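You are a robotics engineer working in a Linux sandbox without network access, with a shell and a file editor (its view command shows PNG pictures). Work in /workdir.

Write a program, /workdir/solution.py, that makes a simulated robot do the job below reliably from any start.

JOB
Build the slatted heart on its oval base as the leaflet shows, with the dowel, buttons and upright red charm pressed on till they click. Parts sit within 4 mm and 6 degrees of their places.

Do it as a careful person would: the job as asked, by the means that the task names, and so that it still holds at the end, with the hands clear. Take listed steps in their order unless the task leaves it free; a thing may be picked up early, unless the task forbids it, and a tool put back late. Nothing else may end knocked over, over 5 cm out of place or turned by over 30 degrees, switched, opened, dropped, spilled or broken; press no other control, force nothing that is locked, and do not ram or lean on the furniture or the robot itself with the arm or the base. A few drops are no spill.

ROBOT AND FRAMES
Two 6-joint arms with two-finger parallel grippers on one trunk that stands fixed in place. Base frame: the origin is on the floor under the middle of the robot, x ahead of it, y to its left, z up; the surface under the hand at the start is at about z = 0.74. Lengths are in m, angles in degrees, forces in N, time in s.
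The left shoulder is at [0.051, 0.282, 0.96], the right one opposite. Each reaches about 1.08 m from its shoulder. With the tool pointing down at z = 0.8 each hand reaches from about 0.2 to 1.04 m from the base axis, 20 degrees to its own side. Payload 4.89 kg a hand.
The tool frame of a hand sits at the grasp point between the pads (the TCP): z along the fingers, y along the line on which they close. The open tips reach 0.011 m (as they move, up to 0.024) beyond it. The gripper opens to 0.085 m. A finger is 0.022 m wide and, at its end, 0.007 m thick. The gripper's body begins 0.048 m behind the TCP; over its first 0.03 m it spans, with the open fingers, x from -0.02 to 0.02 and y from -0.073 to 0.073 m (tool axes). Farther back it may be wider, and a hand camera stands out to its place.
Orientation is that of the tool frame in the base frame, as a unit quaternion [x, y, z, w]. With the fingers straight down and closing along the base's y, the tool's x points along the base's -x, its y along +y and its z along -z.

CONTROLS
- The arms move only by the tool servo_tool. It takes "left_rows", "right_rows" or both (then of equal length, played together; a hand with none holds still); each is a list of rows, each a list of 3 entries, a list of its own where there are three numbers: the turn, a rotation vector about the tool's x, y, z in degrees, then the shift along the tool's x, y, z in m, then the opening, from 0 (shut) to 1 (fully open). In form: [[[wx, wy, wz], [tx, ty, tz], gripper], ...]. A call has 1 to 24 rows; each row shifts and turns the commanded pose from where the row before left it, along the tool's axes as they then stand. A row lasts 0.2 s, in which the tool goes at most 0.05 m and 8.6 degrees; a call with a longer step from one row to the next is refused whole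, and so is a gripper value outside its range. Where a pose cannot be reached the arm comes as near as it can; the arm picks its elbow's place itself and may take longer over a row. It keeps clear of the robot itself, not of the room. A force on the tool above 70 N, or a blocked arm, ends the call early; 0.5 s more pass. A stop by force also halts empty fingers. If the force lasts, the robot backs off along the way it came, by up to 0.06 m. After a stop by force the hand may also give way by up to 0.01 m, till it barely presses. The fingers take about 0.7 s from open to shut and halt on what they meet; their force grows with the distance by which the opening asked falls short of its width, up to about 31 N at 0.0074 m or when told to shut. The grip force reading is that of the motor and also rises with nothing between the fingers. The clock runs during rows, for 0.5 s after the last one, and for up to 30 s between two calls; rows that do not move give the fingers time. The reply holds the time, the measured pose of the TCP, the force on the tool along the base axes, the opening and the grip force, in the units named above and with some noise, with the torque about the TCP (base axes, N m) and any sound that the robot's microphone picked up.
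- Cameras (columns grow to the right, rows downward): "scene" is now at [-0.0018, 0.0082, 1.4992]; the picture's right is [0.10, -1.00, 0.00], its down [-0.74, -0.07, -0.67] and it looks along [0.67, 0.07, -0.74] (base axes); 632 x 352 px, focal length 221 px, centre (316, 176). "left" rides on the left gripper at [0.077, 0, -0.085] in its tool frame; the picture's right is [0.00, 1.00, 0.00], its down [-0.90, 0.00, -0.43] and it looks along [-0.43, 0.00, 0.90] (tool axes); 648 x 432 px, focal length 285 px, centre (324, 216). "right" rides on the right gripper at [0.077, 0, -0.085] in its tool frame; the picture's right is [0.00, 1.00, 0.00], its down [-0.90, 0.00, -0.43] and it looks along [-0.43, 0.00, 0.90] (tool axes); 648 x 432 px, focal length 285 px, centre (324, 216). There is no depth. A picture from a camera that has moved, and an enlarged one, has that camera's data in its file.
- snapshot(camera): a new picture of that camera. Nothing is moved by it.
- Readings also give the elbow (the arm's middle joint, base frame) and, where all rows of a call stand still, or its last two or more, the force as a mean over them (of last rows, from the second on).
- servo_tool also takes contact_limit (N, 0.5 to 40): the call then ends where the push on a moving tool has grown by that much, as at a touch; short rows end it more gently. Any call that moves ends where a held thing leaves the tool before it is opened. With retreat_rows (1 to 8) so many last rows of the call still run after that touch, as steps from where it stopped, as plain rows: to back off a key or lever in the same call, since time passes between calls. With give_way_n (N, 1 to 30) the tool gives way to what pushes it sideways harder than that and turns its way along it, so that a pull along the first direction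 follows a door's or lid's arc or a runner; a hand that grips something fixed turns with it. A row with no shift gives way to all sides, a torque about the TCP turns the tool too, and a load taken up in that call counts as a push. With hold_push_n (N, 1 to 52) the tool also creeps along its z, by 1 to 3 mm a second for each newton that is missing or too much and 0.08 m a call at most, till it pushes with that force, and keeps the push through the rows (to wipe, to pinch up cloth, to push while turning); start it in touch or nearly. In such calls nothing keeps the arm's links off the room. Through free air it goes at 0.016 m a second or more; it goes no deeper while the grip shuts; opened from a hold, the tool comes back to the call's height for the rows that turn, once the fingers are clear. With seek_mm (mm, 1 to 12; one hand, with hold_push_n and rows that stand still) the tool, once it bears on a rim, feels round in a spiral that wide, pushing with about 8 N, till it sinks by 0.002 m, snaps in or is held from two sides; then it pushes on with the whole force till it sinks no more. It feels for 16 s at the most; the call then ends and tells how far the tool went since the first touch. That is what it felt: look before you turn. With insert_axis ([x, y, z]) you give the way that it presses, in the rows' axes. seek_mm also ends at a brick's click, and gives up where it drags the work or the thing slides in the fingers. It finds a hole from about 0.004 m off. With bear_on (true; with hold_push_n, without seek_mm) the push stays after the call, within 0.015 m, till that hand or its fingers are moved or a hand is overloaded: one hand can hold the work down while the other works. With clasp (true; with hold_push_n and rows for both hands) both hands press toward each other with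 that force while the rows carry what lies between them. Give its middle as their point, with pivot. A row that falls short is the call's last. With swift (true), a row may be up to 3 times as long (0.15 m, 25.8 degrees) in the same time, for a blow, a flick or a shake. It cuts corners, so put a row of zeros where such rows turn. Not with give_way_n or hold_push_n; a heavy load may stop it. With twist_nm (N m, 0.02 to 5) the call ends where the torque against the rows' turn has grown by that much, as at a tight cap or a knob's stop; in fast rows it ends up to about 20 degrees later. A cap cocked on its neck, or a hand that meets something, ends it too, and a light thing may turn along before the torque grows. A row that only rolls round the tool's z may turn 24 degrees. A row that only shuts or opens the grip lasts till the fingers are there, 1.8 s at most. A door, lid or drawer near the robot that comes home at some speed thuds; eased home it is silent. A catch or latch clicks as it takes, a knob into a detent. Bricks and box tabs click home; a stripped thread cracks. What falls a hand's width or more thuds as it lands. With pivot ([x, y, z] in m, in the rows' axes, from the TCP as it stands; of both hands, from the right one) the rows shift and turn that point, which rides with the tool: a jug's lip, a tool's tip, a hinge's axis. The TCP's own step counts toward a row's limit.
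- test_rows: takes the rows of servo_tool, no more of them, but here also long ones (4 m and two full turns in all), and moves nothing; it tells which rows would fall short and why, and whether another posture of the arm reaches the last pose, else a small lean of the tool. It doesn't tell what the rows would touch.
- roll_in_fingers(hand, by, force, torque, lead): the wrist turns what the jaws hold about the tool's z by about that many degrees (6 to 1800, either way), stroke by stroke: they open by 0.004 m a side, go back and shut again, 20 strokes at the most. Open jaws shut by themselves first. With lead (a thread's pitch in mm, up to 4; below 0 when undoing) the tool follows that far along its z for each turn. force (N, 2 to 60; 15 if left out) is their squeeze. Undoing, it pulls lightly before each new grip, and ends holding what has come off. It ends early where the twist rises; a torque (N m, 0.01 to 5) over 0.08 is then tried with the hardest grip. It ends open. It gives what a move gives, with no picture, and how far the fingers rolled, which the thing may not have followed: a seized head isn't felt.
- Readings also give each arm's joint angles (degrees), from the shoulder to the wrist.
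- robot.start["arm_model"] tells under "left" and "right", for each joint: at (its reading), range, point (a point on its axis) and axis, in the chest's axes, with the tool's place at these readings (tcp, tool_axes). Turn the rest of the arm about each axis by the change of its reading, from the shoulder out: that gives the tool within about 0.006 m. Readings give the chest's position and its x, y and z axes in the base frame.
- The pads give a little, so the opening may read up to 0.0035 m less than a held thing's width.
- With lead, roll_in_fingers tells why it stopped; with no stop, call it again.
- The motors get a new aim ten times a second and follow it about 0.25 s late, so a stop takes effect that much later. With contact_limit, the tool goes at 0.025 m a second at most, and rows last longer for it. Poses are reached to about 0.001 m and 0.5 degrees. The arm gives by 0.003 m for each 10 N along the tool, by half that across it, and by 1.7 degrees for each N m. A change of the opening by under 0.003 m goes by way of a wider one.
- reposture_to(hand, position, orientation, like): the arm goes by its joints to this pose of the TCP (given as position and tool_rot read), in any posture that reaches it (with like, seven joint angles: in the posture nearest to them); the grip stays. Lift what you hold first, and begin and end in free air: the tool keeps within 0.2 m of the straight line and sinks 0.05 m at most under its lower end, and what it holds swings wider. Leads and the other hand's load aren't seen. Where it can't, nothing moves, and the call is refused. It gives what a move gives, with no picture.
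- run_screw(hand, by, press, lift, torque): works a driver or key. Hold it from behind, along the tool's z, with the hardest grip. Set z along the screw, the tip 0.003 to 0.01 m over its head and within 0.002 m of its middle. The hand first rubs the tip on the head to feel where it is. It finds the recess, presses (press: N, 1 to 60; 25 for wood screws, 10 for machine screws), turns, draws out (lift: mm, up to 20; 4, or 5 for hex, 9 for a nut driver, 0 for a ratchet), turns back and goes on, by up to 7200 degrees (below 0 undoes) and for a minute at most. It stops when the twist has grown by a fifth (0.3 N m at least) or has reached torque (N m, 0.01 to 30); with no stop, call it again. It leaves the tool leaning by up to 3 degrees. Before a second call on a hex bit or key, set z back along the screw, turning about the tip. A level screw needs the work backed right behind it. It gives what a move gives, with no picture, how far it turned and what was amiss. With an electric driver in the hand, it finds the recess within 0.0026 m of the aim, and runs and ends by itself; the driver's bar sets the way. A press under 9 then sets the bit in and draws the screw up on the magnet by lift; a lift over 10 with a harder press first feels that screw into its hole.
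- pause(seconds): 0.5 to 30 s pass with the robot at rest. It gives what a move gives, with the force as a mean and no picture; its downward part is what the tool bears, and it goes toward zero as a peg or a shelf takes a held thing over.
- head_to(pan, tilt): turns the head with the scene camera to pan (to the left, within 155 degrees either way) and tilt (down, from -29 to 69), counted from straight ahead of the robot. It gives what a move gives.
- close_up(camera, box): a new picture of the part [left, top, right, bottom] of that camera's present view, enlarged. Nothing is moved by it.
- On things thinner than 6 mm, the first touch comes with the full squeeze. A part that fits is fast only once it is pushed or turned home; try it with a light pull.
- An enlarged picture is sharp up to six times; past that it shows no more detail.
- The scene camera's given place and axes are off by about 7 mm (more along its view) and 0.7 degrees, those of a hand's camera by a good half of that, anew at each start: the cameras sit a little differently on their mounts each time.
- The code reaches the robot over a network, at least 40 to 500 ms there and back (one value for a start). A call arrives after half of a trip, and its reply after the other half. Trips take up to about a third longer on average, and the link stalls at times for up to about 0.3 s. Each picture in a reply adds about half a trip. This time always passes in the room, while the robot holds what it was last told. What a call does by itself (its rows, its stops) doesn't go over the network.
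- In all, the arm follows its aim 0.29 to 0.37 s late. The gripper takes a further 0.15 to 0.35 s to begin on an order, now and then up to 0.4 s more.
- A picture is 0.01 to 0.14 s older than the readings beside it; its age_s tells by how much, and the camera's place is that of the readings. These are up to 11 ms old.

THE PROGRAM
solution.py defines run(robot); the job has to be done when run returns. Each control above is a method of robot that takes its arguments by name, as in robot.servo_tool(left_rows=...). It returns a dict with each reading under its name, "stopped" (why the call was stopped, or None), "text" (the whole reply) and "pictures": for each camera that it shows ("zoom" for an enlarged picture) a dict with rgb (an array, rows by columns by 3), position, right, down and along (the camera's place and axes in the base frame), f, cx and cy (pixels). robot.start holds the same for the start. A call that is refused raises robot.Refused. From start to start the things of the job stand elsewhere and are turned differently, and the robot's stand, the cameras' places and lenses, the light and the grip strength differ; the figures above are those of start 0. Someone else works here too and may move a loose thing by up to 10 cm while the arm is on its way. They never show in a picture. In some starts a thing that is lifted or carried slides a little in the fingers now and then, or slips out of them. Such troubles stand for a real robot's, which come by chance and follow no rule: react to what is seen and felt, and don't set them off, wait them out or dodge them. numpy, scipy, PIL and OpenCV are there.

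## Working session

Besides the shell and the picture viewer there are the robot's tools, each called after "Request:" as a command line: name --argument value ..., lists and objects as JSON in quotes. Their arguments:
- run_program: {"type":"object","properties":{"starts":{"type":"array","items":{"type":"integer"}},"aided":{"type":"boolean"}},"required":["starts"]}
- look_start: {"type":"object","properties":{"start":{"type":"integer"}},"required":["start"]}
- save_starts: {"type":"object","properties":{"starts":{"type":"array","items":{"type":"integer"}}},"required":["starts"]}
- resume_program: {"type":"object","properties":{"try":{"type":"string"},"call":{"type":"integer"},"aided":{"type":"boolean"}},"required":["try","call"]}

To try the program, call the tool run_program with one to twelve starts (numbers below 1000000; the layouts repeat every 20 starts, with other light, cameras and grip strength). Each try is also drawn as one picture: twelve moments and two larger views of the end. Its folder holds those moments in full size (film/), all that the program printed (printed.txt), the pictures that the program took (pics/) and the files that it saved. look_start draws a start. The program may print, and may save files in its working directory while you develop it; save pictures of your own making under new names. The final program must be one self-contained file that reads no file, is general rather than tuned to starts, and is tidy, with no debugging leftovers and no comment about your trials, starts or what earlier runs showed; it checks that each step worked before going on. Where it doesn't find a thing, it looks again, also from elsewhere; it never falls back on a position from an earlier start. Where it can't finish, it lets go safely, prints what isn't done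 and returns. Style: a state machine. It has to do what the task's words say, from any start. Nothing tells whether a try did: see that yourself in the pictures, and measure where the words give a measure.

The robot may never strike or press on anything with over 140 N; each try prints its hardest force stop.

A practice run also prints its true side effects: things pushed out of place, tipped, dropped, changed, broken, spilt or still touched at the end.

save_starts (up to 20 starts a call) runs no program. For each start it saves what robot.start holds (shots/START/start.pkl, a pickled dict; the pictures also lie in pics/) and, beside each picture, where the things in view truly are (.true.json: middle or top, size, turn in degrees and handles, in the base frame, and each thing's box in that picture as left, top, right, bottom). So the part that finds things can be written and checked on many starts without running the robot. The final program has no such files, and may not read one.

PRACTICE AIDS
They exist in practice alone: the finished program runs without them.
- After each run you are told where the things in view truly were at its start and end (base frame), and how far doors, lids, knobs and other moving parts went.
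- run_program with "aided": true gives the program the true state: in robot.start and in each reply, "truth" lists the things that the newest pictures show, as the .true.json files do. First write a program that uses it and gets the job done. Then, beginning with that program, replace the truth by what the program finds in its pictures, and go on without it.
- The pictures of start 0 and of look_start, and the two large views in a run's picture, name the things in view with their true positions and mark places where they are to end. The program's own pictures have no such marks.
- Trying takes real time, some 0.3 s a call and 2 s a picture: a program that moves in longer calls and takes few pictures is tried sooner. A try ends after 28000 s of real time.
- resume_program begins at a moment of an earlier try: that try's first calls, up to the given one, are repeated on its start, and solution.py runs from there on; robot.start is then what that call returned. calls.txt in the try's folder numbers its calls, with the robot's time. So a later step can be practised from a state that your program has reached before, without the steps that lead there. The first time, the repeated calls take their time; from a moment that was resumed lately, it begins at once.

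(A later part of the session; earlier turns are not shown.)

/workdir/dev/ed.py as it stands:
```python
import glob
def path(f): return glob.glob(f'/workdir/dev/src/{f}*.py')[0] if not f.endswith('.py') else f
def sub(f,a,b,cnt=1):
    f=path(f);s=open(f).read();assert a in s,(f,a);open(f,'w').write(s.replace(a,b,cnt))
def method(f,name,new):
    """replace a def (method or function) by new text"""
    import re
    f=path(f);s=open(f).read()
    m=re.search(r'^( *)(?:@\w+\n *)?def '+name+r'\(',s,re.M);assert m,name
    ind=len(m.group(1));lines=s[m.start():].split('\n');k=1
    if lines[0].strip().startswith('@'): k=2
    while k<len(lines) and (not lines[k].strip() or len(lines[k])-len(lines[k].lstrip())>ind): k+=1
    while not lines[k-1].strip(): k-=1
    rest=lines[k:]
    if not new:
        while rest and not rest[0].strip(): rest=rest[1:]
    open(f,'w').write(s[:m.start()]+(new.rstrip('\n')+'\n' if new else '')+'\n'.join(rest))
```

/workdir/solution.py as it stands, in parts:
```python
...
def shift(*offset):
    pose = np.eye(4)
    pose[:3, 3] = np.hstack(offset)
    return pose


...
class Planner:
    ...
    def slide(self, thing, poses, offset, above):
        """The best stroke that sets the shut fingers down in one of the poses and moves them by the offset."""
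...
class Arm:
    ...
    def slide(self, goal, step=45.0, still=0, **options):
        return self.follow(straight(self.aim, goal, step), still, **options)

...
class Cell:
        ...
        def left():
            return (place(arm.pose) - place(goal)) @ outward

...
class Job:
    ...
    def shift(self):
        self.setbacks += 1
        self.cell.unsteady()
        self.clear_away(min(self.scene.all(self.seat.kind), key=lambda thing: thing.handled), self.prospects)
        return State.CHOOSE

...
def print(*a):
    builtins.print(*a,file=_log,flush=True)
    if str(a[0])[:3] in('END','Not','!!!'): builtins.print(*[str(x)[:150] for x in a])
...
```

```bash
cd /workdir && cat dev/src/50_cell.py | sed -n 330,620p
```

```text
        arm.slide(near, 15, still=1)
        arm.settle(near, free=goal[:3, 2])
        short = arm.feel(goal, 6, 3)
        if short < (DEEP_GRIP + 0.5 if thing.kind in SLATS and plan.grip.cost < SHALLOW_COST else 2):
            arm.set_gap(width - 10)
        if abs(arm.gap + 0.5 - width) > 3.5:
            self.shunned.append(plan.grip)
            arm.set_gap(plan.stroke.gap)
            arm.slide(ahead, 15)
            raise Missing(thing.kind, thing.middle)
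        arm.take(thing.kind, inverse(arm.pose) @ thing.pose, plan.grip)
        self.scene.loose = self.scene.without(thing).loose
        self.scene.dowel_in_holder &= thing.kind is not DOWEL
        if away is not None:
            arm.slide(shift(18 * away) @ arm.aim, 6)
            arm.slide(shift((APPROACH - 18) * away) @ arm.aim, 21)
            self.check_hold(arm)

    def release(self, arm, gap):
        """Lets go of what the hand holds and draws the hand back."""
        arm.held = None
        arm.set_gap(gap)
        arm.slide(arm.aim @ shift(0, 0, -20), 10)
        arm.slide(arm.aim @ shift(0, 0, 20 - APPROACH), 20, still=1)

    def put(self, arm, spots):
        """Lays what the hand holds on the first of these spots that it can reach."""
        planner = self.planner(arm)
        for spot in spots:
            thing = Thing(arm.held, spot)
            stroke = planner.put(thing, arm.hold, arm.grip.width)
            if stroke:
                break
        else:
            raise Trouble(f"there is no place to lay the {arm.held.name}")
        self.go(arm, stroke.joints)
        arm.slide(shift(0, 0, 16) @ stroke.pose, 15, still=1)
        arm.settle(shift(0, 0, 16) @ stroke.pose, free=Z)
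        arm.feel(shift(0, 0, -0.5) @ stroke.pose, 5, 2)
        self.check_hold(arm)
        self.scene.loose.append(thing)
        self.release(arm, stroke.gap)
        return thing

    def empty_hands(self):
        for arm in self.arms.values():
            if arm.held:
                held = Thing(arm.held, arm.pose @ arm.hold)
                self.put(arm, (spot for rest in range(len(held.kind.rests))
                               for spot in free_spots(self.scene, held, rest)[:90:2]))

    def relocate(self, thing, spots):
        """Moves a loose thing to the first of the spots that a hand can bring it to; None if there is none."""
        kind, hands = thing.kind, []
        for arm in self.free_arms(thing.middle):
            planner = self.planner(arm, self.scene.without(thing))
            grips = (kind.turning_grips if thing.rest else ()) or (*kind.grips, *kind.spare_grips)
            grips = [grip for grip in grips if planner.pick(thing, grip)]
            hands += [(arm, planner, grips)] if grips else []
        for spot in spots if hands else ():
            for arm, planner, grips in hands:
                puts = [(grip, planner.put(Thing(kind, spot), inverse(grip.pose), grip.width)) for grip in grips]
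                if any(stroke for _, stroke in puts):
                    self.pick(arm, thing, [option for option in puts if option[1]])
                    moved = self.put(arm, itertools.chain([spot], spots))
                    moved.handled = thing.handled
                    return moved
        return None

    def turn_over(self, giver, thing):
        """Passes a slat to the other hand, which takes it from its far face and lays it down."""
        kind, taker = thing.kind, self.other(giver)
        self.unsteady()
        self.pick(giver, thing, [(grip, Stroke(None, None, 0, 0)) for grip in (*kind.grips, *kind.spare_grips)])
        plans = meeting(self.scene, giver.hand, Thing(kind, giver.hold), giver.grip.width)
        if not plans:
            raise Trouble("the hands cannot meet")
        offer, plan = plans
        self.go(giver, offer.joints)
        self.measure_hold(giver, False)
        taker.opening = plan.stroke.gap
        self.move(taker, plan.stroke.joints)
        plan.thing.pose = giver.pose @ giver.hold @ OTHER_FACE
        plan.stroke.pose = plan.thing.pose @ plan.grip.pose
        try:
            self.grasp(taker, plan, away=None)
        except Missing as missing:
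            raise Trouble(f"the {kind.name} was not taken over") from missing
        self.release(giver, offer.gap)
        self.empty_hands()

    def drag(self, thing):
        """Slides a thing that is hemmed in to where it can be gripped: by a shove, or pressed on its top."""
        looker = next((arm for arm in self.free_arms(thing.middle) if self.face(arm, thing.middle, 240)), None)
        if looker:
            self.locate(looker, thing)
        kind, offsets = thing.kind, list(itertools.islice(ways_out(self.scene, thing), 32))
        shove_first = kind in SMALL_PARTS or thing.handled % 3 == 0
        for shove in [*SHOVES, None] if shove_first else [None, *SHOVES]:
            for offset, arm in itertools.product(offsets, self.free_arms(thing.middle)):
                planner = self.planner(arm, self.scene.without(thing))
                stroke = planner.shove(thing, offset, *shove) if shove else planner.drag(thing, offset)
                moved = Thing(kind, shift(offset) @ thing.pose)
                if kind in SLATS and thing.pose[2, 2] < 0.999:
                    moved.pose = flat(*moved.middle[:2], self.scene.level(kind, moved.middle), heading(moved.pose))
                if stroke and any(planner.pick(moved, grip) for grip in (*kind.grips, *kind.turning_grips, *kind.spare_grips)):
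                    return self.draw_along(arm, thing, stroke, offset, bool(shove))
        raise Trouble(f"the {kind.name} cannot be moved")

    def draw_along(self, arm, thing, stroke, offset, from_behind):
        arm.opening = FULL_GAP
        self.go(arm, stroke.joints)
        known = thing.middle
        self.locate(arm, thing)
        touch = shift(thing.middle - known) @ stroke.pose
        arm.set_gap(0)
        arm.slide(shift(0, 0, 22) @ touch, 15, still=1)
        arm.settle(shift(0, 0, 22) @ touch, free=Z)
        if from_behind:
            if arm.feel(shift(0, 0, -0.5) @ touch, 3, 1.5) < 5:
                arm.slide(shift(offset + unit(offset)) @ arm.aim, 2, contact_limit=6)
                thing.pose = shift((place(arm.pose) - place(touch)) * (1, 1, 0)) @ thing.pose
        elif arm.feel(shift(0, 0, -4) @ touch, 2.5, 1.5) > 0.5:
            arm.follow([arm.aim] * 8 + straight(arm.aim, shift(1.2 * offset) @ arm.aim, 2.5), hold_push_n=4)
            thing.pose = shift(1.2 * offset) @ thing.pose
        arm.lift(APPROACH, 15)
        arm.set_gap(FULL_GAP)
        self.locate(arm, thing)

    def mount(self, arm, seat):
        """Brings the held part to its seat and leaves it there; returns whether it clicked."""
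        stroke = self.planner(arm).mount(seat, arm.hold, arm.grip.width)
        if not stroke:
            self.shunned.append(arm.grip)
            raise Trouble(f"the {seat.kind.name} cannot be mounted as it is held")
        self.go(arm, stroke.joints)
        clicks = self.link.clicks
        for attempt, (along, across) in enumerate(AIM_OFFSETS):
            if self.steadier:
                self.steadier.settle(self.steady_pose, 2)
            if self.measure_hold(arm, attempt > 0) < 0.8 and seat.kind is DOWEL and not self.wary:
                raise Trouble("the dowel has slid in the fingers")
            self.measure_host(arm, seat)
            seated = self.scene.host(seat).pose @ seat.pose
            goal = min((seated @ spin @ inverse(arm.hold) for spin in seat.kind.spins),
                       key=lambda pose: length(difference(arm.pose, pose)[3:]))
            outward = seated[:3, :3] @ seat.axis
            offset = along * goal[:3, 1] + across * np.cross(goal[:3, 1], outward)
            if self.insert(arm, seat, shift(offset) @ goal, outward):
                break
            arm.slide(shift((seat.travel + LOOK_GAP) * outward) @ goal, 10, still=1)
            self.check_hold(arm)
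        else:
            raise Trouble(f"the {seat.kind.name} does not go on")
        self.release(arm, arm.grip.width + 7)
        if seat.kind in SLATS:
            arm.set_gap(0)
            if arm.gap > 3:
                arm.held, arm.held_gap = seat.kind, arm.gap
                self.measure_hold(arm, True)
                raise Trouble(f"the {seat.kind.name} has stayed in the hand")
        return self.link.clicks > clicks

    def insert(self, arm, seat, goal, outward):
        """Feels the part into its seat, as far as the fingers allow; returns whether it may be let go.
        A part that should click may be let go without only if it went on smoothly and the fingertips stop it."""
        def left():
            return (place(arm.pose) - place(goal)) @ outward

        def advance(to, step):
            return left() < to + 1 or arm.feel(shift((to - left()) * outward) @ arm.aim, 5, step) < 1.8

        tips = apply(inverse(arm.hold), [(x, 0, fingertip(arm.gap)) for x in (-10, 10)])
        tips_ahead = -tips[:, 2].min() if seat.in_front else -np.inf
        if tips_ahead > (6.5 if seat.kind in SLATS else 3):
            raise Trouble(f"the {seat.kind.name} has slid too deep into the fingers")
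        last = max(tips_ahead + 2, 4) if seat.kind in SLATS else 2 if seat.clicks else 0.3
        before, clicks = shift((seat.travel + 7) * outward) @ goal, self.link.clicks
        arm.slide(before, 5, still=1, contact_limit=6)
        arm.settle(before, free=outward)
        smooth = advance(max(seat.travel - 8, last), 1) or left() < seat.travel - 4
        if not smooth and seat.kind not in SLATS and self.link.clicks <= clicks:
            arm.seek(outward)
            self.strained = True
        if left() < seat.travel - 5 and advance(8, 4):
            advance(last, 1.5)
        self.check_hold(arm)
        is_on = left() < min(last + 2.5, seat.travel - 4.5)
        if is_on and seat.clicks and self.link.clicks <= clicks:
            arm.press(outward, seat.force)
            is_on = smooth and tips_ahead > -0.5
        return is_on or self.link.clicks > clicks

    def push_home(self, arm, seat, force):
        """Pushes a part that hangs in its seat with the shut fingers; returns whether it clicked."""
        seated = self.scene.host(seat).pose @ seat.pose
        outward, clicks = seated[:3, 2], self.link.clicks
        leading_corner = (-np.clip(40 * outward @ arm.aim[:3, 0], -8, 8), 0, fingertip(0))
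        goal = shift(apply(seated, (0, 0, seat.kind.bulk[0].top)) - apply(arm.aim, leading_corner)) @ arm.aim
        arm.opening = 0.0
        arm.slide(shift(max((place(goal) - place(arm.aim)) @ outward + 30, 0) * outward) @ arm.aim, 15)
        arm.slide(shift(30 * outward) @ goal, 15, still=3)
        arm.slide(shift(14 * outward) @ goal, 10, still=1)
        arm.settle(shift(14 * outward) @ goal, 0.8, outward)
        arm.feel(shift(outward) @ goal, 3, 1.5)
        arm.press(outward, force)
        arm.slide(shift(APPROACH * outward) @ goal, 15)
        arm.set_gap(FULL_GAP)
        return self.link.clicks > clicks

    def press_dowel(self, seat):
        """Presses the dowel into the base: on its top, or by the frame once that is on it."""
        if self.scene.find_built(FRAME):
            self.steady(self.steadier or self.arms["right"])
            self.steadier.press(Z, seat.force)
            self.steadier.slide(self.steady_pose, 2, still=1)
        else:
            self.push_home(self.find_stand(self.free_arms(place(self.scene.stand.pose))), seat, seat.force)

    def unhook(self, arm, seat):
        """Takes a slat back into the hand if it hangs from one peg only; returns whether it did."""
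        seated = self.scene.host(seat).pose @ seat.pose
        view = arm.view()
        cover = self.cover(arm, view, view.depth(place(seated)) - 30)

        def hanging(x, angle, out=6, lean=3, spread=(1, 1, 1, 1, 1, 3), reach=1.5):
            guess = seated @ shift(x, 0, out) @ turn(Z, np.sign(x) * angle) @ turn(Y, np.sign(x) * lean)
            return fit([(view, Thing(seat.kind, shift(-x, 0, 0)).layers(), cover)], guess, spread, reach=reach)

        peg_x, swing = max(itertools.product((-PEG_X, PEG_X), range(5, 112, 3)), key=lambda way: hanging(*way).support)
        found = max((hanging(peg_x, swing, out, lean, (1, 1, 2, 4, 2, 2), 2.5) for out in (0, 4, 8, 12) for lean in (0, 3, 6, 9)),
                    key=lambda found: found.support)
        if found.support < 0.6 or abs(difference(seated, found.pose)[5]) < 4:
            return False
        plan = self.planner(arm).unhook(Thing(seat.kind, found.pose @ shift(-peg_x, 0, 0)), seat, peg_x, arm.joints)
        if not plan:
            raise Trouble(f"the {seat.kind.name} hangs out of reach")
        arm.opening = plan.stroke.gap
        self.go(arm, plan.stroke.joints)
        try:
            self.grasp(arm, plan, seated[:3, 2])
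        except Missing as missing:
            raise Trouble(f"the {seat.kind.name} was not caught") from missing
        return True

    def misfit(self, arm, seat):
        """Looks how far a part sits from its place and how far it is turned; None if it does not show.
        A part on the dowel can only be too high; if it shows to one side, the stand has slid."""
        host = self.scene.host(seat)
        thing = Thing(seat.kind, host.pose @ seat.pose)
        view = arm.view(points_of(thing.layers()), 14)
        layers = [ROD] if seat.kind is DOWEL else seat.kind.layers
        sight = (view, layers, self.cover(arm, view, view.depth(place(thing.pose)) - 30))
        found = best_fit([sight], [thing.pose], (2, 2, 3, 0.3, 0.3, 0 if seat.kind.round else 3), 8)
        if found.support < 0.5:
            return None
        off = difference(thing.pose, found.pose)
        return length(off[:2]) if seat.in_front else abs(off[:3] @ seat.axis), length(off[3:])

    def steady(self, arm):
        """Takes hold of the frame from behind, so that parts can be pushed on it."""
        if self.steadier is arm and not self.strained:
            return
        self.unsteady()
        self.find_stand([arm])
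        stroke = self.planner(arm).steady()
        if not stroke:
            raise Trouble("the frame cannot be held")
        arm.opening = stroke.gap
        self.go(arm, stroke.joints)
        near = stroke.pose @ shift(0, 0, -35)
        arm.slide(near, 15, still=1)
        arm.settle(near, free=near[:3, 2])
        if arm.feel(stroke.pose, 5, 4) > 2:
            arm.slide(stroke.pose @ shift(0, 0, -APPROACH), 15)
            raise Missing(STAND, place(self.scene.stand.pose))
        for gap in (75, 71, 67, 58):
            arm.set_gap(gap)
        self.steadier, self.steady_pose, self.strained = arm, arm.pose, False
        if abs(arm.gap - 67.5) > 4.5:
            self.unsteady()
            raise Missing(STAND, place(self.scene.stand.pose))
        self.scene.displace(self.scene.find_built(FRAME), self.scene.stand.pose @ FRAME_SEAT.pose)

    def unsteady(self):
        if self.steadier:
            arm, self.steadier = self.steadier, None
            self.release(arm, FULL_GAP - 3)
```

```bash
cd /workdir && cat dev/src/60_job.py dev/src/40_arm.py
```

```text
# --------------------------------------------------------- the state machine

SETBACKS = (Trouble, LookupError, ValueError, cv2.error)


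class State(enum.Enum):
    CALIBRATE = "find how the hands' cameras sit"
    SURVEY = "find the trays, the leaflet and the parts"
    CHOOSE = "decide what comes next"
    ARRANGE = "make room and set the stand where both arms can work on it"
    SHIFT = "lay a part so that it can be gripped for mounting"
    TURN_OVER = "turn a slat face up"
    FETCH = "pick the next part up"
    MOUNT = "put the part in its place"
    PUSH = "push the part home"
    CHECK = "see that the part sits"
    REFASTEN = "press a part home that has come unclicked"
    RECOVER = "get straight after a setback"
    FINISH = "let go and look the heart over"
    GIVE_UP = "let go safely and tell what is not done"
    DONE = "stop"


class Job:
    """Each state has a method of its name, which returns the state that follows."""
    PATIENCE = 12

    def __init__(self, robot):
        self.cell = Cell(robot)
        self.step, self.setbacks, self.trouble, self.site = 0, 0, None, None
        self.prospects, self.plan, self.arm = None, None, None
        self.clicked, self.pushes, self.posture, self.faults = False, 0, None, []
        self.fastened, self.suspects, self.clicks_due = [], None, 0

    @property
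    def scene(self):
        return self.cell.scene

    @property
    def seat(self):
        return LEAFLET_ORDER[self.step]

    def run(self, state=State.CALIBRATE):
        while state is not State.DONE:
            try:
                state = getattr(self, state.name.lower())()
            except SETBACKS as trouble:
                print(f"Could not {state.value}: {trouble}.")
                self.trouble, self.setbacks, state = trouble, self.setbacks + 1, State.RECOVER
            if self.setbacks > self.PATIENCE and state is not State.DONE:
                state = State.GIVE_UP

    def calibrate(self):
        arms = self.cell.arms.values()
        for arm in arms:
            arm.lift(1180 - arm.pose[2, 3], 45)
        for arm in arms:
            for pose in SURVEY_POSES[arm.hand]:
                self.cell.go(arm, joints_for(arm.hand, pose)[0])
                if arm.calibrate():
                    break
        return State.SURVEY

    def survey(self):
        looks = []
        for arm in reversed(self.cell.arms.values()):
            for pose in SURVEY_POSES[arm.hand]:
                aside = turn(Z, 12 * self.setbacks * (-1) ** self.setbacks)
                self.cell.go(arm, joints_for(arm.hand, pose @ aside)[0])
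                looks.append(self.cell.look(arm))
        trays = find_trays(looks)
        if len(trays) < 2:
            raise Trouble("the trays do not show")
        leaflet = find_leaflet(looks, np.mean([place(tray.pose) for tray in trays], 0))
        self.cell.scene = Scene(trays, leaflet.pose, find_table_edge(looks, trays))
        for look in looks:
            self.scene.update(*look)
        self.cell.search((*PARTS, DOWEL))
        return State.CHOOSE

    def choose(self):
        if self.cell.link.clicks < self.clicks_due and not self.arm.held:
            return State.REFASTEN
        self.suspects = None
        if self.step == len(LEAFLET_ORDER):
            return State.FINISH
        if self.step > 0 and not self.scene.built:
            return State.ARRANGE
        if self.seat.host is BASE and self.scene.lacks(BASE):
            raise Missing(BASE, None)
        if self.arm and self.arm.held is self.seat.kind:
            return State.MOUNT
        things = self.scene.all(self.seat.kind)
        if not things:
            raise Missing(self.seat.kind, None)
        self.prospects = Prospects(self.scene, self.seat)
        steadier = self.cell.steadier
        self.plan = self.prospects.best(things, steadier and OTHER[steadier.hand], enough=15)
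        return State.FETCH if self.plan else State.SHIFT

    def arrange(self):
        scene = self.scene
        if self.site is None or blocked(scene, self.site):
            self.site = choose_site(scene, scene.stand)
        for thing, prospects in in_the_way(scene, self.site):
            self.clear_away(thing, prospects)
            return State.ARRANGE
        stand = self.cell.relocate(scene.stand, [self.site])
        if not stand:
            self.site = None
            raise Trouble("the stand cannot be set on its site")
        scene.loose.remove(stand)
        scene.built.append(stand)
        self.setbacks = 0
        return State.CHOOSE

    def clear_away(self, thing, prospects):
        """Lays a thing where it can be fetched from, turns it a step toward its proper rest, or drags it free."""
        thing.handled += 1
        rest = thing.rest - 1 if thing.rest and thing.kind.turning_grips else 0
        spots = free_spots(prospects.scene, thing, rest)[:240:3]
        if not self.cell.relocate(thing, (spot for spot in spots if rest or prospects.best([Thing(thing.kind, spot)], enough=99))):
            self.cell.drag(thing)

    def shift(self):
        self.setbacks += 1
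        self.cell.unsteady()
        self.clear_away(min(self.scene.all(self.seat.kind), key=lambda thing: thing.handled), self.prospects)
        return State.CHOOSE

    def turn_over(self):
        self.setbacks += 1
        self.cell.turn_over(self.arm, self.plan.thing)
        return State.CHOOSE

    def fetch(self):
        self.arm = self.cell.arms[self.plan.hand]
        if self.seat.kind is PURPLE and self.cell.lies_face_down(self.plan.thing):
            return State.TURN_OVER
        if self.seat.in_front:
            self.cell.steady(self.cell.other(self.arm))
        elif self.seat.kind is FRAME:
            self.cell.find_stand([self.arm, self.cell.other(self.arm)])
        self.cell.pick(self.arm, self.plan.thing, self.prospects.grips(self.plan.hand)[1])
        return State.MOUNT

    def mount(self):
        if self.seat.in_front:
            self.cell.steady(self.cell.other(self.arm))
        self.clicked, self.pushes = self.cell.mount(self.arm, self.seat), 0
        self.posture = self.arm.joints
        return State.PUSH if self.seat.kind in SLATS else State.CHECK

    def push(self):
        if self.seat.in_front and not self.cell.steadier:
            self.cell.steady(self.cell.other(self.arm))
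        self.cell.go(self.arm, self.posture)
        self.clicked = self.cell.push_home(self.arm, self.seat, self.seat.force + 3 * self.pushes)
        self.pushes += 1
        return State.CHECK

    def check(self):
        """A part sits once it has clicked; one that has no click must be seen in its place."""
        def in_place(misfit):
            return misfit is not None and misfit[0] < 4 and misfit[1] < 6

        seat, cell = self.seat, self.cell
        misfit = cell.misfit(self.arm, seat)
        if not self.clicked and not in_place(misfit):
            cell.measure_host(self.arm, seat)
            misfit = cell.misfit(self.arm, seat)
            if seat.kind in SLATS and not in_place(misfit) and cell.unhook(self.arm, seat):
                self.setbacks, self.posture = self.setbacks + 1, None
                return State.MOUNT
            if misfit is None or seat.kind in SLATS and not in_place(misfit) and self.pushes > 1:
                self.posture = None
                raise Missing(seat.kind, place(self.scene.host(seat).pose))
        fits = self.clicked if seat.clicks else in_place(misfit)
        if not fits and seat.force and self.pushes < 3:
            return State.PUSH
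        if seat.clicks:
            self.fastened.append((seat, self.arm, self.posture))
            self.clicks_due += 1
        elif not fits:
            self.faults.append(f"the {seat.kind.name} of step {self.step + 1} does not sit as it should")
        self.scene.build_in(seat)
        cell.shunned, cell.bumps, cell.wary = [], 0, False
        self.step, self.setbacks, self.posture = self.step + 1, 0, None
        return State.CHOOSE

    def refasten(self):
        """A click is lacking: presses the parts that have one again, the latest first, till it is heard."""
        cell = self.cell
        if self.suspects is None:
            self.suspects = list(self.fastened)
        if not self.suspects:
            self.clicks_due = cell.link.clicks
            self.faults.append("a part has not clicked home")
            return State.CHOOSE
        seat, arm, posture = self.suspects.pop()
        if seat.kind is DOWEL:
            cell.press_dowel(seat)
        else:
            cell.steady(cell.other(arm))
            cell.go(arm, posture)
            cell.push_home(arm, seat, seat.force + 2)
        return State.CHOOSE

    def recover(self):
        trouble, cell = self.trouble, self.cell
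        if self.scene is None:
            return State.SURVEY
        cell.wary = True
        if not isinstance(trouble, Missing):
            if isinstance(trouble, NoWay):
                cell.unsteady()
            cell.empty_hands()
        elif trouble.kind is STAND or self.scene.find_built(trouble.kind) and not self.scene.still_needed(trouble.kind):
            cell.unsteady()
            cell.find_stand(cell.free_arms(place(self.scene.stand.pose)))
        else:
            if trouble.point is None:
                cell.unsteady()
            cell.search([trouble.kind], trouble.point)
        if self.posture is None:
            return State.CHOOSE
        self.arm.opening = FULL_GAP
        cell.go(self.arm, self.posture)
        return State.CHECK

    def finish(self):
        cell = self.cell
        helper = cell.steadier or cell.other(self.arm)
        cell.unsteady()
        cell.find_stand([helper, self.arm])
        if (cell.twist(helper) or cell.twist(self.arm) or 0) > 3.5 and self.setbacks < 2:
            cell.steady(helper)
            raise Trouble("the frame was turned on its dowel and has been set square")
        if cell.link.clicks < self.clicks_due:
            return State.REFASTEN
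        for arm in cell.arms.values():
            cell.park(arm)
        print("Not done: " + "; ".join(self.faults) + "." if self.faults else "The heart is built.")
        return State.DONE

    def give_up(self):
        cell = self.cell
        for let_go in (cell.empty_hands, cell.unsteady, *(lambda arm=arm: cell.park(arm) for arm in cell.arms.values())):
            try:
                let_go()
            except SETBACKS as trouble:
                print(f"Could not get clear: {trouble}.")
        undone = ", ".join(seat.kind.name for seat in LEAFLET_ORDER[self.step:]) or "the last look at the heart"
        print("Not done: " + "; ".join([undone, *self.faults]) + ".")
        return State.DONE


def run(robot):
    Job(robot).run()
# ----------------------------------------------------------- moving an arm

FELL_SHORT = "the arm fell short of its aim"


class Arm:
    """One arm with its gripper and camera. It remembers the pose that it was last told."""

    def __init__(self, link, hand):
        self.link, self.hand = link, hand
        self.aim = self.pose
        self.opening = min(self.gap, FULL_GAP)
        self.mount, self.mount_support = NOMINAL_MOUNT, 0.5
        self.held, self.hold, self.grip, self.held_gap = None, None, None, None

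    def reading(self, name):
        return self.link.last[f"{self.hand}_{name}"]

    @property
    def pose(self):
        pose = shift(1000 * np.array(self.reading("position")))
        pose[:3, :3] = Rotation.from_quat(self.reading("tool_rot")).as_matrix()
        return pose

    @property
    def joints(self):
        return np.delete(self.reading("joint angles"), 2)

    @property
    def gap(self):
        return 1000 * self.reading("finger_gap")

    @property
    def force(self):
        return np.array(self.link.last.get(f"{self.hand}_mean force") or self.reading("wrist_force"))

    def balls(self):
        load = [outline_of(Thing(self.held, self.pose @ self.hold))] if self.held else []
        return np.vstack([arm_balls(self.hand, self.joints, self.gap), *load])

    def follow(self, poses, still=0, **options):
        """Plays the poses as rows; returns why the robot stopped early, or None."""
        poses = list(poses)
        poses += [poses[-1] if poses else self.aim] * still
        for first in range(0, len(poses), 24):
            rows = []
            for pose in poses[first:first + 24]:
                step = difference(self.aim, pose)
                rows.append([step[3:].round(5).tolist(), (step[:3] / 1000).round(7).tolist(),
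                             float(self.opening / FULL_GAP)])
                self.aim = pose
            reply = self.link.call("servo_tool", **{f"{self.hand}_rows": rows}, **options)
            astray = difference(self.aim, self.pose)
            fell_short = length(astray[:3]) > 15 or length(astray[3:]) > 6
            if fell_short or "hold_push_n" in options or "give_way_n" in options:
                self.aim = self.pose
            if reply["stopped"] or fell_short:
                return reply["stopped"] or FELL_SHORT
        return None

    def slide(self, goal, step=45.0, still=0, **options):
        return self.follow(straight(self.aim, goal, step), still, **options)

    def lift(self, rise, step=30.0):
        return self.slide(shift(0, 0, rise) @ self.aim, step)

    def set_gap(self, gap):
        """Opens no wider than the forearm leaves room for: else the arm would swing to another posture."""
        while gap > self.gap + 9 and room_to_itself(*forward(self.hand, self.joints), hand_balls(gap))[0] < -3:
            gap -= 4
        self.opening = float(np.clip(gap, 0, FULL_GAP))
        self.follow([], still=1)

    def settle(self, goal, within=0.4, free=None):
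        """Corrects the pose by the readings; the direction named free does not count."""
        for _ in range(4):
            miss = place(goal) - place(self.pose)
            if free is not None:
                miss -= free * (miss @ free)
            if length(miss) < within and length(difference(self.pose, goal)[3:]) < 0.5:
                break
            self.aim = self.pose
            self.slide(goal, still=1)
        self.aim = self.pose

    def feel(self, goal, limit, step):
        """Creeps toward the goal till something pushes back; returns how far it fell short."""
        ahead = unit(place(goal) - place(self.aim))
        self.slide(goal, step, contact_limit=limit)
        return (place(goal) - place(self.pose)) @ ahead

    def seek(self, outward):
        """Bears on what is ahead and feels round for the way in; then yields till nothing is strained."""
        self.follow([], still=3, hold_push_n=8, seek_mm=3, insert_axis=(-outward @ self.aim[:3, :3]).tolist())
        if length(self.force) > 3.5:
            self.follow([], still=8, give_way_n=1.5)

    def press(self, outward, force):
        """Pushes on in small steps till something clicks or holds with this force."""
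        clicks = self.link.clicks
        for _ in range(12):
            self.slide(shift(-1.3 * outward) @ self.aim, 1, still=3)
            if self.link.clicks > clicks or self.force @ outward > force:
                break

    def take(self, kind, hold, grip):
        """Notes what the fingers have shut on; they centre it and square it up."""
        nearest = min((hold @ spin for spin in kind.spins),
                      key=lambda pose: length(difference(pose, inverse(grip.pose))[3:]))
        slip = difference(np.eye(4), nearest @ grip.pose) * (1, 0, 1, 0, 1, 0)
        self.held, self.hold = kind, nudge(slip) @ inverse(grip.pose)
        self.grip, self.held_gap = grip, self.gap

    def travel(self, path):
        """Goes through the postures; returns why the robot stopped early, or None."""
        path = [path[0], *(posture for a, b in zip(path, path[1:]) for posture in legs(a, b)[1:])]
        rows = []
        for start, end in zip(path, path[1:]):
            if start[4] * end[4] < 0:
                stopped, rows = self.follow(rows, still=1) or self.swing_wrist(end), []
                if stopped:
                    return stopped
                continue
            joints = between([start, end], 0.5)
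            poses, last = forward(self.hand, joints)[0], 0
            for k in range(1, len(joints)):
                step = difference(poses[last], poses[k])
                far = length(step[:3]) > 36 or length(step[3:]) > 6.5 or np.abs(joints[k] - joints[last]).max() > 9
                if far or k == len(joints) - 1:
                    rows += straight(rows[-1] if rows else self.aim, poses[k], 48, 8.4)
                    last = k
        return self.follow(rows, still=1)

    def swing_wrist(self, joints):
        """Takes the wrist through its straight position, which rows cannot do."""
        pose = forward(self.hand, joints)[0][0]
        reply = self.link.call(
            "reposture_to", hand=self.hand, position=(place(pose) / 1000).tolist(),
            orientation=Rotation.from_matrix(pose[:3, :3]).as_quat().tolist(),
            like=np.insert(joints, 2, 0).tolist())
        self.aim = self.pose if reply["stopped"] else pose
        return reply["stopped"]

    def view(self, points=None, border=0.0):
        """A picture from the hand's camera, enlarged to the points if there are any."""
        if points is None:
            picture = self.link.picture("snapshot", self.hand, camera=self.hand)
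        else:
            window = window_around(self.pose @ self.mount, self.link.lens[self.hand], points, border)
            picture = self.link.picture("close_up", "zoom", camera=self.hand, box=window)
        axes = np.array([picture["right"], picture["down"], picture["along"]]).T
        tool = self.pose
        tool[:3, :3] = Rotation.from_matrix(axes).as_matrix() @ NOMINAL_MOUNT[:3, :3].T
        return View(picture, tool, self.mount, self.gap)

    def calibrate(self):
        """Finds how the camera sits on the hand from the look of its own fingers; returns whether that is sure."""
        sights = []
        for gap in (17, 50, FULL_GAP):
            self.set_gap(gap)
            self.follow([], still=1)
            view = self.view(apply(self.pose, [(11, -50, -25), (11, 50, -25), (11, 0, 26), (10, 0, -54)]), 9)
            view.camera = NOMINAL_MOUNT
            sights.append((view, gripper_edges(view.gap), None))
        guesses = [shift(depth * NOMINAL_MOUNT[:3, 2]) for depth in np.linspace(-22.5, 22.5, 10)]
        best = best_fit(sights, guesses, (5, 5, 5, 0.4, 0.4, 0.4), 8)
        if best.support < 0.9:
            aside = [best.pose @ shift(NOMINAL_MOUNT[:3, :2] @ way) for way in itertools.product((-7, 0, 7), repeat=2)]
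            best = max(best, best_fit(sights, aside, (5, 5, 5, 0.4, 0.4, 0.4), 8), key=lambda found: found.support)
        if best.support > self.mount_support:
            self.mount, self.mount_support = inverse(best.pose) @ NOMINAL_MOUNT, best.support
        return best.support > 0.8


class Link:
    """The connection to the robot: its newest readings, and how many joints it has heard
    snap shut and not pop open again."""

    def __init__(self, robot):
        self.robot, self.last, self.clicks = robot, robot.start, 0
        self.lens = {hand: robot.start["pictures"][hand] for hand in HANDS}
        self.arms = {hand: Arm(self, hand) for hand in HANDS}

    def call(self, control, **arguments):
        self.last = self.ask(control, arguments)
        if self.last["stopped"]:
            for arm in self.arms.values():
                arm.aim = arm.pose
        return self.last

    def picture(self, control, name, **arguments):
        return self.ask(control, arguments)["pictures"][name]

    def ask(self, control, arguments):
        try:
            reply = getattr(self.robot, control)(**arguments)
        except self.robot.Refused as refusal:
            raise Trouble(f"{control} was refused: {refusal}") from refusal
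        heard = str(reply.get("heard", ""))
        self.clicks += heard.count("snap") - heard.count("pop")
        return reply
```

```bash
cd /workdir && python - <<'E'
exec(open('/workdir/dev/ed.py').read())
sub('50','''        arm.slide(before, 5, still=1, contact_limit=6)
''','''        if arm.slide(before, 5, still=1, contact_limit=6):
            before = shift(left() * outward) @ goal
''')
E
cat dev/build.sh; dev/build.sh; python - <<'E'
import ast,re,collections,builtins
src=open('/workdir/solution.py').read()
t=ast.parse(src)
defs=collections.Counter(); uses=collections.Counter()
for n in ast.walk(t):
    if isinstance(n,(ast.FunctionDef,ast.ClassDef)): defs[n.name]+=1
    elif isinstance(n,ast.Name):
        (defs if isinstance(n.ctx,ast.Store) else uses)[n.id]+=1
    elif isinstance(n,ast.Attribute):
        (defs if isinstance(n.ctx,ast.Store) else uses)[n.attr]+=1
    elif isinstance(n,(ast.Import,ast.ImportFrom)):
        for a in n.names: defs[(a.asname or a.name).split('.')[0]]+=1
    elif isinstance(n,ast.arg): defs[n.arg]+=1
print('unused',[d for d in defs if not uses[d]])
names={n.id for n in ast.walk(t) if isinstance(n,ast.Name) and isinstance(n.ctx,ast.Load)}
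print('undefined',[n for n in names if not defs[n] and not hasattr(builtins,n)])
# unused args / locals per function
for f in ast.walk(t):
    if isinstance(f,ast.FunctionDef):
        loads={n.id for n in ast.walk(f) if isinstance(n,ast.Name) and isinstance(n.ctx,ast.Load)}
        stores={n.id for n in ast.walk(f) if isinstance(n,ast.Name) and isinstance(n.ctx,ast.Store)}|{a.arg for a in f.args.args}
        u=[s for s in stores-loads if s not in('_','self')]
        if u: print(f.name,u)
print(max(len(l) for l in src.splitlines()), sum(len(l)>125 for l in src.splitlines()))
E
grep -n "print(\|open(\|#" solution.py | head -80
```

```text
#!/bin/bash
# build.sh [extra files...]  -> solution.py
cd /workdir
cat dev/src/*.py "$@" > solution.py
python3 -c "import ast;ast.parse(open('solution.py').read())"
unused ['survey', 'choose', 'arrange', 'push', 'check', 'refasten', 'recover', 'finish', 'give_up', '_']
undefined ['refusal', 'missing']
draw ['project', 'canvas', 'value']
131 9
23:# ------------------------------------------------------------------ geometry
124:# ------------------------------------------------- the arms' reach and bulk
367:# ------------------------------------------------ shapes, as a camera sees them
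458:# ------------------------------------------------------------------ pictures
698:# ------------------------------------------------------------------ the parts
699:# A part's z axis points away from the face that it lies on; y is its "up" in the heart.
954:# ----------------------------------------------- spotting things by their colour
1094:# ------------------------------------------------------ what is known of the table
1261:# ------------------------------------------------------------------- planning
1611:# ----------------------------------------------------------- moving an arm
1814:# -------------------------------------------------------------------- skills
1856:    # Getting about.
1912:    # Looking.
2115:    # Handling.
2434:# --------------------------------------------------------- the state machine
2481:                print(f"Could not {state.value}: {trouble}.")
2676:        print("Not done: " + "; ".join(self.faults) + "." if self.faults else "The heart is built.")
2685:                print(f"Could not get clear: {trouble}.")
2687:        print("Not done: " + "; ".join([undone, *self.faults]) + ".")
```

```bash
cd /workdir && cat dev/hook.py; cat dev/sm.sh dev/fin.sh
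```

```text
# ---- dev hooks
import pickle,time as _time,os,sys
np.set_printoptions(precision=2,suppress=True,linewidth=220)
import builtins
_log=open('log.txt','w')
def print(*a):
    builtins.print(*a,file=_log,flush=True)
    if str(a[0])[:3] in('END','Not','!!!'): builtins.print(*[str(x)[:150] for x in a])
LOG=[];NCALL=[0];JOB=[None]
def vdict(v): return dict(rgb=v.rgb.astype('uint8'),f=v.f,centre=v.centre,tool=v.tool,camera=v.camera,gap=v.gap)
_call=Link.call
def call(self,control,**a):
    NCALL[0]+=1;r=_call(self,control,**a)
    h='left' if 'left_rows' in a or a.get('hand')=='left' else 'right'
    for k in r:
        if 'out of reach' in k: print('   SHORT',NCALL[0],r[k],r['left_joint angles'],r['right_joint angles'])
    if len(a.get(h+'_rows',[]))==1 and not any(a[h+'_rows'][0][0]+a[h+'_rows'][0][1]) and r[h+'_grip_force']>8: print('   gap',round(a[h+'_rows'][0][2]*85,1),'->',r[h+'_finger_gap'])
    if 'contact_limit' in a or r['stopped'] or r.get('heard') or 'hold_push_n' in a or 'give_way_n' in a:
        print(f"   #{NCALL[0]} t{r['time']} {h[0]} n{len(a.get(h+'_rows',[]))} p",np.array(r[h+'_position'])*1000,'F',r[h+'_wrist_force'],'g',r[h+'_finger_gap'],r.get('heard',''),(r['stopped'] or '')[:18].replace('stopped in','STOP'),(r['stopped'] or '').split(':')[-1][:60] if 'as much as' not in (r['stopped'] or 'as much as') else '','| o',np.array(r[OTHER[h]+'_position'])*1000)
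    return r
Link.call=call
_pic=Link.picture
def pic(self,*a,**k):
    NCALL[0]+=1;c=self.clicks;r=_pic(self,*a,**k)
    if c!=self.clicks: print('   SOUND in a picture call',self.clicks-c)
    return r
Link.picture=pic
_fit=fit;NF=[0];_seen={}
def fit(sights,guess,spread,search=0.0,reach=1.5):
    r=_fit(sights,guess,spread,search,reach)
    if QUIET[0]: return r
    k=1;who=sys._getframe(1).f_code.co_name
    while who in('<genexpr>','<listcomp>'): k+=1;who=sys._getframe(k).f_code.co_name
    return r if who in('examine','hanging') else report(who,sights,guess,spread,r)
def report(who,sights,guess,spread,r):
    if who in('calibrate','find_trays','find_leaflet'): return r
    NF[0]+=1
    print(f'  fit{NF[0]} #{NCALL[0]} {who} s{r.support:.2f} d',difference(guess,r.pose),'at',place(r.pose).round(1))
    v,layers,cover=sights[-1];im=(255*(v.rgb.clip(0,255)/255)**.75).astype('uint8')
    P,N=outline_samples(v,layers,r.pose,cover)
    if len(P):
        px=v.project(apply(r.pose,P));m,c=nearest_edges(cv2.GaussianBlur(v.rgb,(0,0),.9),px,N,3)
        for p,mm,cc in zip(px,m,c): im[int(round(p[1])),int(round(p[0]))]=(0,255,0) if abs(mm)<1.2 and cc>4 else (255,0,255)
    if globals().get('KEEP',True) and (not _seen.get('v') is v):
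        pickle.dump(dict(view=vdict(v),cover=None if cover is None else np.packbits(cover>0),guess=guess,pose=r.pose,layers=pack(layers),spread=spread),open(f'v{NF[0]:03d}.pkl','wb'))
    _seen['v']=v
    cv2.imwrite(f'f{NF[0]:03d}_{who}.jpg',im[...,::-1],[1,92])
    return r
def pack(layers): return [([(type(s).__name__,s.__dict__) for s in l.shapes],l.pose,l.counts) for l in layers]
def kind_name(k): return k and k.name
KINDS={k.name:k for k in(*PARTS,HOLDER,DOWEL,STAND,*globals().get('ODD_KINDS',()))}
def dump(job,state):
    c=job.cell;s=c.scene
    return dict(clicks=c.link.clicks,fastened=[(LEAFLET_ORDER.index(q),a.hand,p) for q,a,p in job.fastened],call=NCALL[0],state=state,step=job.step,site=job.site,steadier=c.steadier and c.steadier.hand,arm=job.arm and job.arm.hand,
      arms={h:dict(aim=a.aim,opening=a.opening,mount=a.mount,held=kind_name(a.held),hold=a.hold,held_gap=a.held_gap) for h,a in c.arms.items()},
      lens={h:dict(f=l['f'],cx=l['cx'],cy=l['cy']) for h,l in c.link.lens.items()},
      scene=s and dict(trays=[t.pose for t in s.trays],leaflet=s.leaflet.pose,edge=s.edge,dih=s.dowel_in_holder,loose=[(t.kind.name,t.pose,t.quality) for t in s.loose],built=[(t.kind.name,t.pose) for t in s.built]))
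def wrap_state(name):
    f=getattr(Job,name)
    def g(self):
        t=_time.process_time()
        if name=='choose':
            LOG.append(dump(self,name));pickle.dump(LOG,open('states.pkl','wb'))
        print(f"== {name} step {self.step} #{NCALL[0]} t{self.cell.link.last['time']} cpu{t:.0f}")
        try: return f(self)
        except Trouble: raise
        except Exception:
            import traceback;print(traceback.format_exc());print('!!! Error');raise
    setattr(Job,name,g)
for _s in State:
    if _s is not State.DONE and hasattr(Job,_s.name.lower()): wrap_state(_s.name.lower())
_mf=Cell.misfit
def mf(self,*a):
    r=_mf(self,*a);print('misfit',r and np.round(r,1));return r
Cell.misfit=mf
_tw=Cell.twist
def tw(self,*a):
    r=_tw(self,*a);print('twist',r);return r
Cell.twist=tw
_uh=Cell.unhook
def uh(self,*a):
    r=_uh(self,*a);print('unhook',r);return r
Cell.unhook=uh
_pu=Planner.unhook
def pu(self,slat,seat,x,like):
    r=_pu(self,slat,seat,x,like);print('hangs',x,difference(self.scene.host(seat).pose@seat.pose,slat.pose),r and (place(r.grip.pose),r.cost));return r
Planner.unhook=pu
_fd=Cell.lies_face_down
def fd(self,*a):
    r=_fd(self,*a);print('face down',r);return r
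Cell.lies_face_down=fd
_sh=shows_hole
def shows_hole(view,point):
    print('hole',np.round(np.divide(*(pick_out(view.rgb, view.project(point + at_height(circle(radius), 0))).mean() for radius in (1.3, 5))),2));return _sh(view,point)
_bf=best_fit;QUIET=[0]
def best_fit(sights,guesses,spread,search):
    QUIET[0]+=1
    try: r=_bf(sights,guesses,spread,search)
    finally: QUIET[0]-=1
    return report(sys._getframe(1).f_code.co_name,sights,guesses[0],spread,r)
def restore(robot,d):
    robot.start['pictures']={h:dict(d['lens'][h],rgb=np.zeros((432,648,3))) for h in HANDS}
    if 'left_position' not in robot.start: robot.start.update(robot.pause(seconds=.5),pictures=robot.start['pictures'])
    job=Job(robot);c=job.cell;NCALL[0]=d['call']
    for h,a in c.arms.items():
        a.__dict__.update(d['arms'][h]);a.held=KINDS.get(a.held)
    q=d['scene'];s=c.scene=Scene([Thing(TRAY,p) for p in q['trays']],q['leaflet'],q.get('edge',q['trays'][0][0,3]-208));s.dowel_in_holder=q['dih']
    s.loose=[Thing(KINDS[n],p,k) for n,p,k in q['loose']];s.built=[Thing(KINDS[n],p) for n,p in q['built']]
    job.step,job.site=d['step'],d['site'];job.clicks_due=c.link.clicks=d.get('clicks',0);job.fastened=[(LEAFLET_ORDER[k],c.arms[h],p) for k,h,p in d.get('fastened',[])];c.steadier=c.arms.get(d['steadier']);job.arm=c.arms.get(d['arm']);c.steady_pose=c.steadier and c.steadier.pose
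    return job
def run(robot):
    if globals().get('RESUME'):
        import base64
        job=restore(robot,pickle.loads(base64.b64decode(RESUME)));job.run(State.CHOOSE)
    else:
        job=Job(robot)
        try: job.run()
        except Exception:
            import traceback;print(traceback.format_exc());print('!!! crash')
    print('END step',job.step,'clicks',job.cell.link.clicks,'calls',NCALL[0],'t',job.cell.link.last['time'])
#!/bin/bash
# sm.sh RUN : troubles per start
for d in /workdir/runs/$1_*; do echo "## $(basename $d) $(grep ^END $d/log.txt)"; awk '/^== /{s=$4} /^Could|Error|thud|left the tool|^Not/{print "  s" s, $0}' $d/log.txt | sed 's/ p \[.*\] F \[.*\] g / /; s/| o \[.*//' | cut -c1-140 | uniq -c | head -${2:-8}; done
#!/bin/bash
# fin.sh RUN : clicks, pushes and the last measures per start
for d in /workdir/runs/$1_*; do echo "$(basename $d) snaps $(grep -c ' snap ' $d/log.txt) pushes $(grep -c '^== push' $d/log.txt) thuds $(grep -c ' thud ' $d/log.txt) short $(grep -c SHORT $d/log.txt) | charm $(grep ^misfit $d/log.txt | tail -1) | $(grep ^twist $d/log.txt | cut -c1-10| tr '\n' ' ') | $(grep -E '^The heart|^Not done' $d/log.txt) | $(grep -i 'hardest' $d/*.txt | tail -1 | cut -c1-100)"; done
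```

```bash
cd /workdir && dev/build.sh dev/hook.py && rm -rf /tmp/src_058 && cp -r dev/src /tmp/src_058
```

```text
(no output)
```

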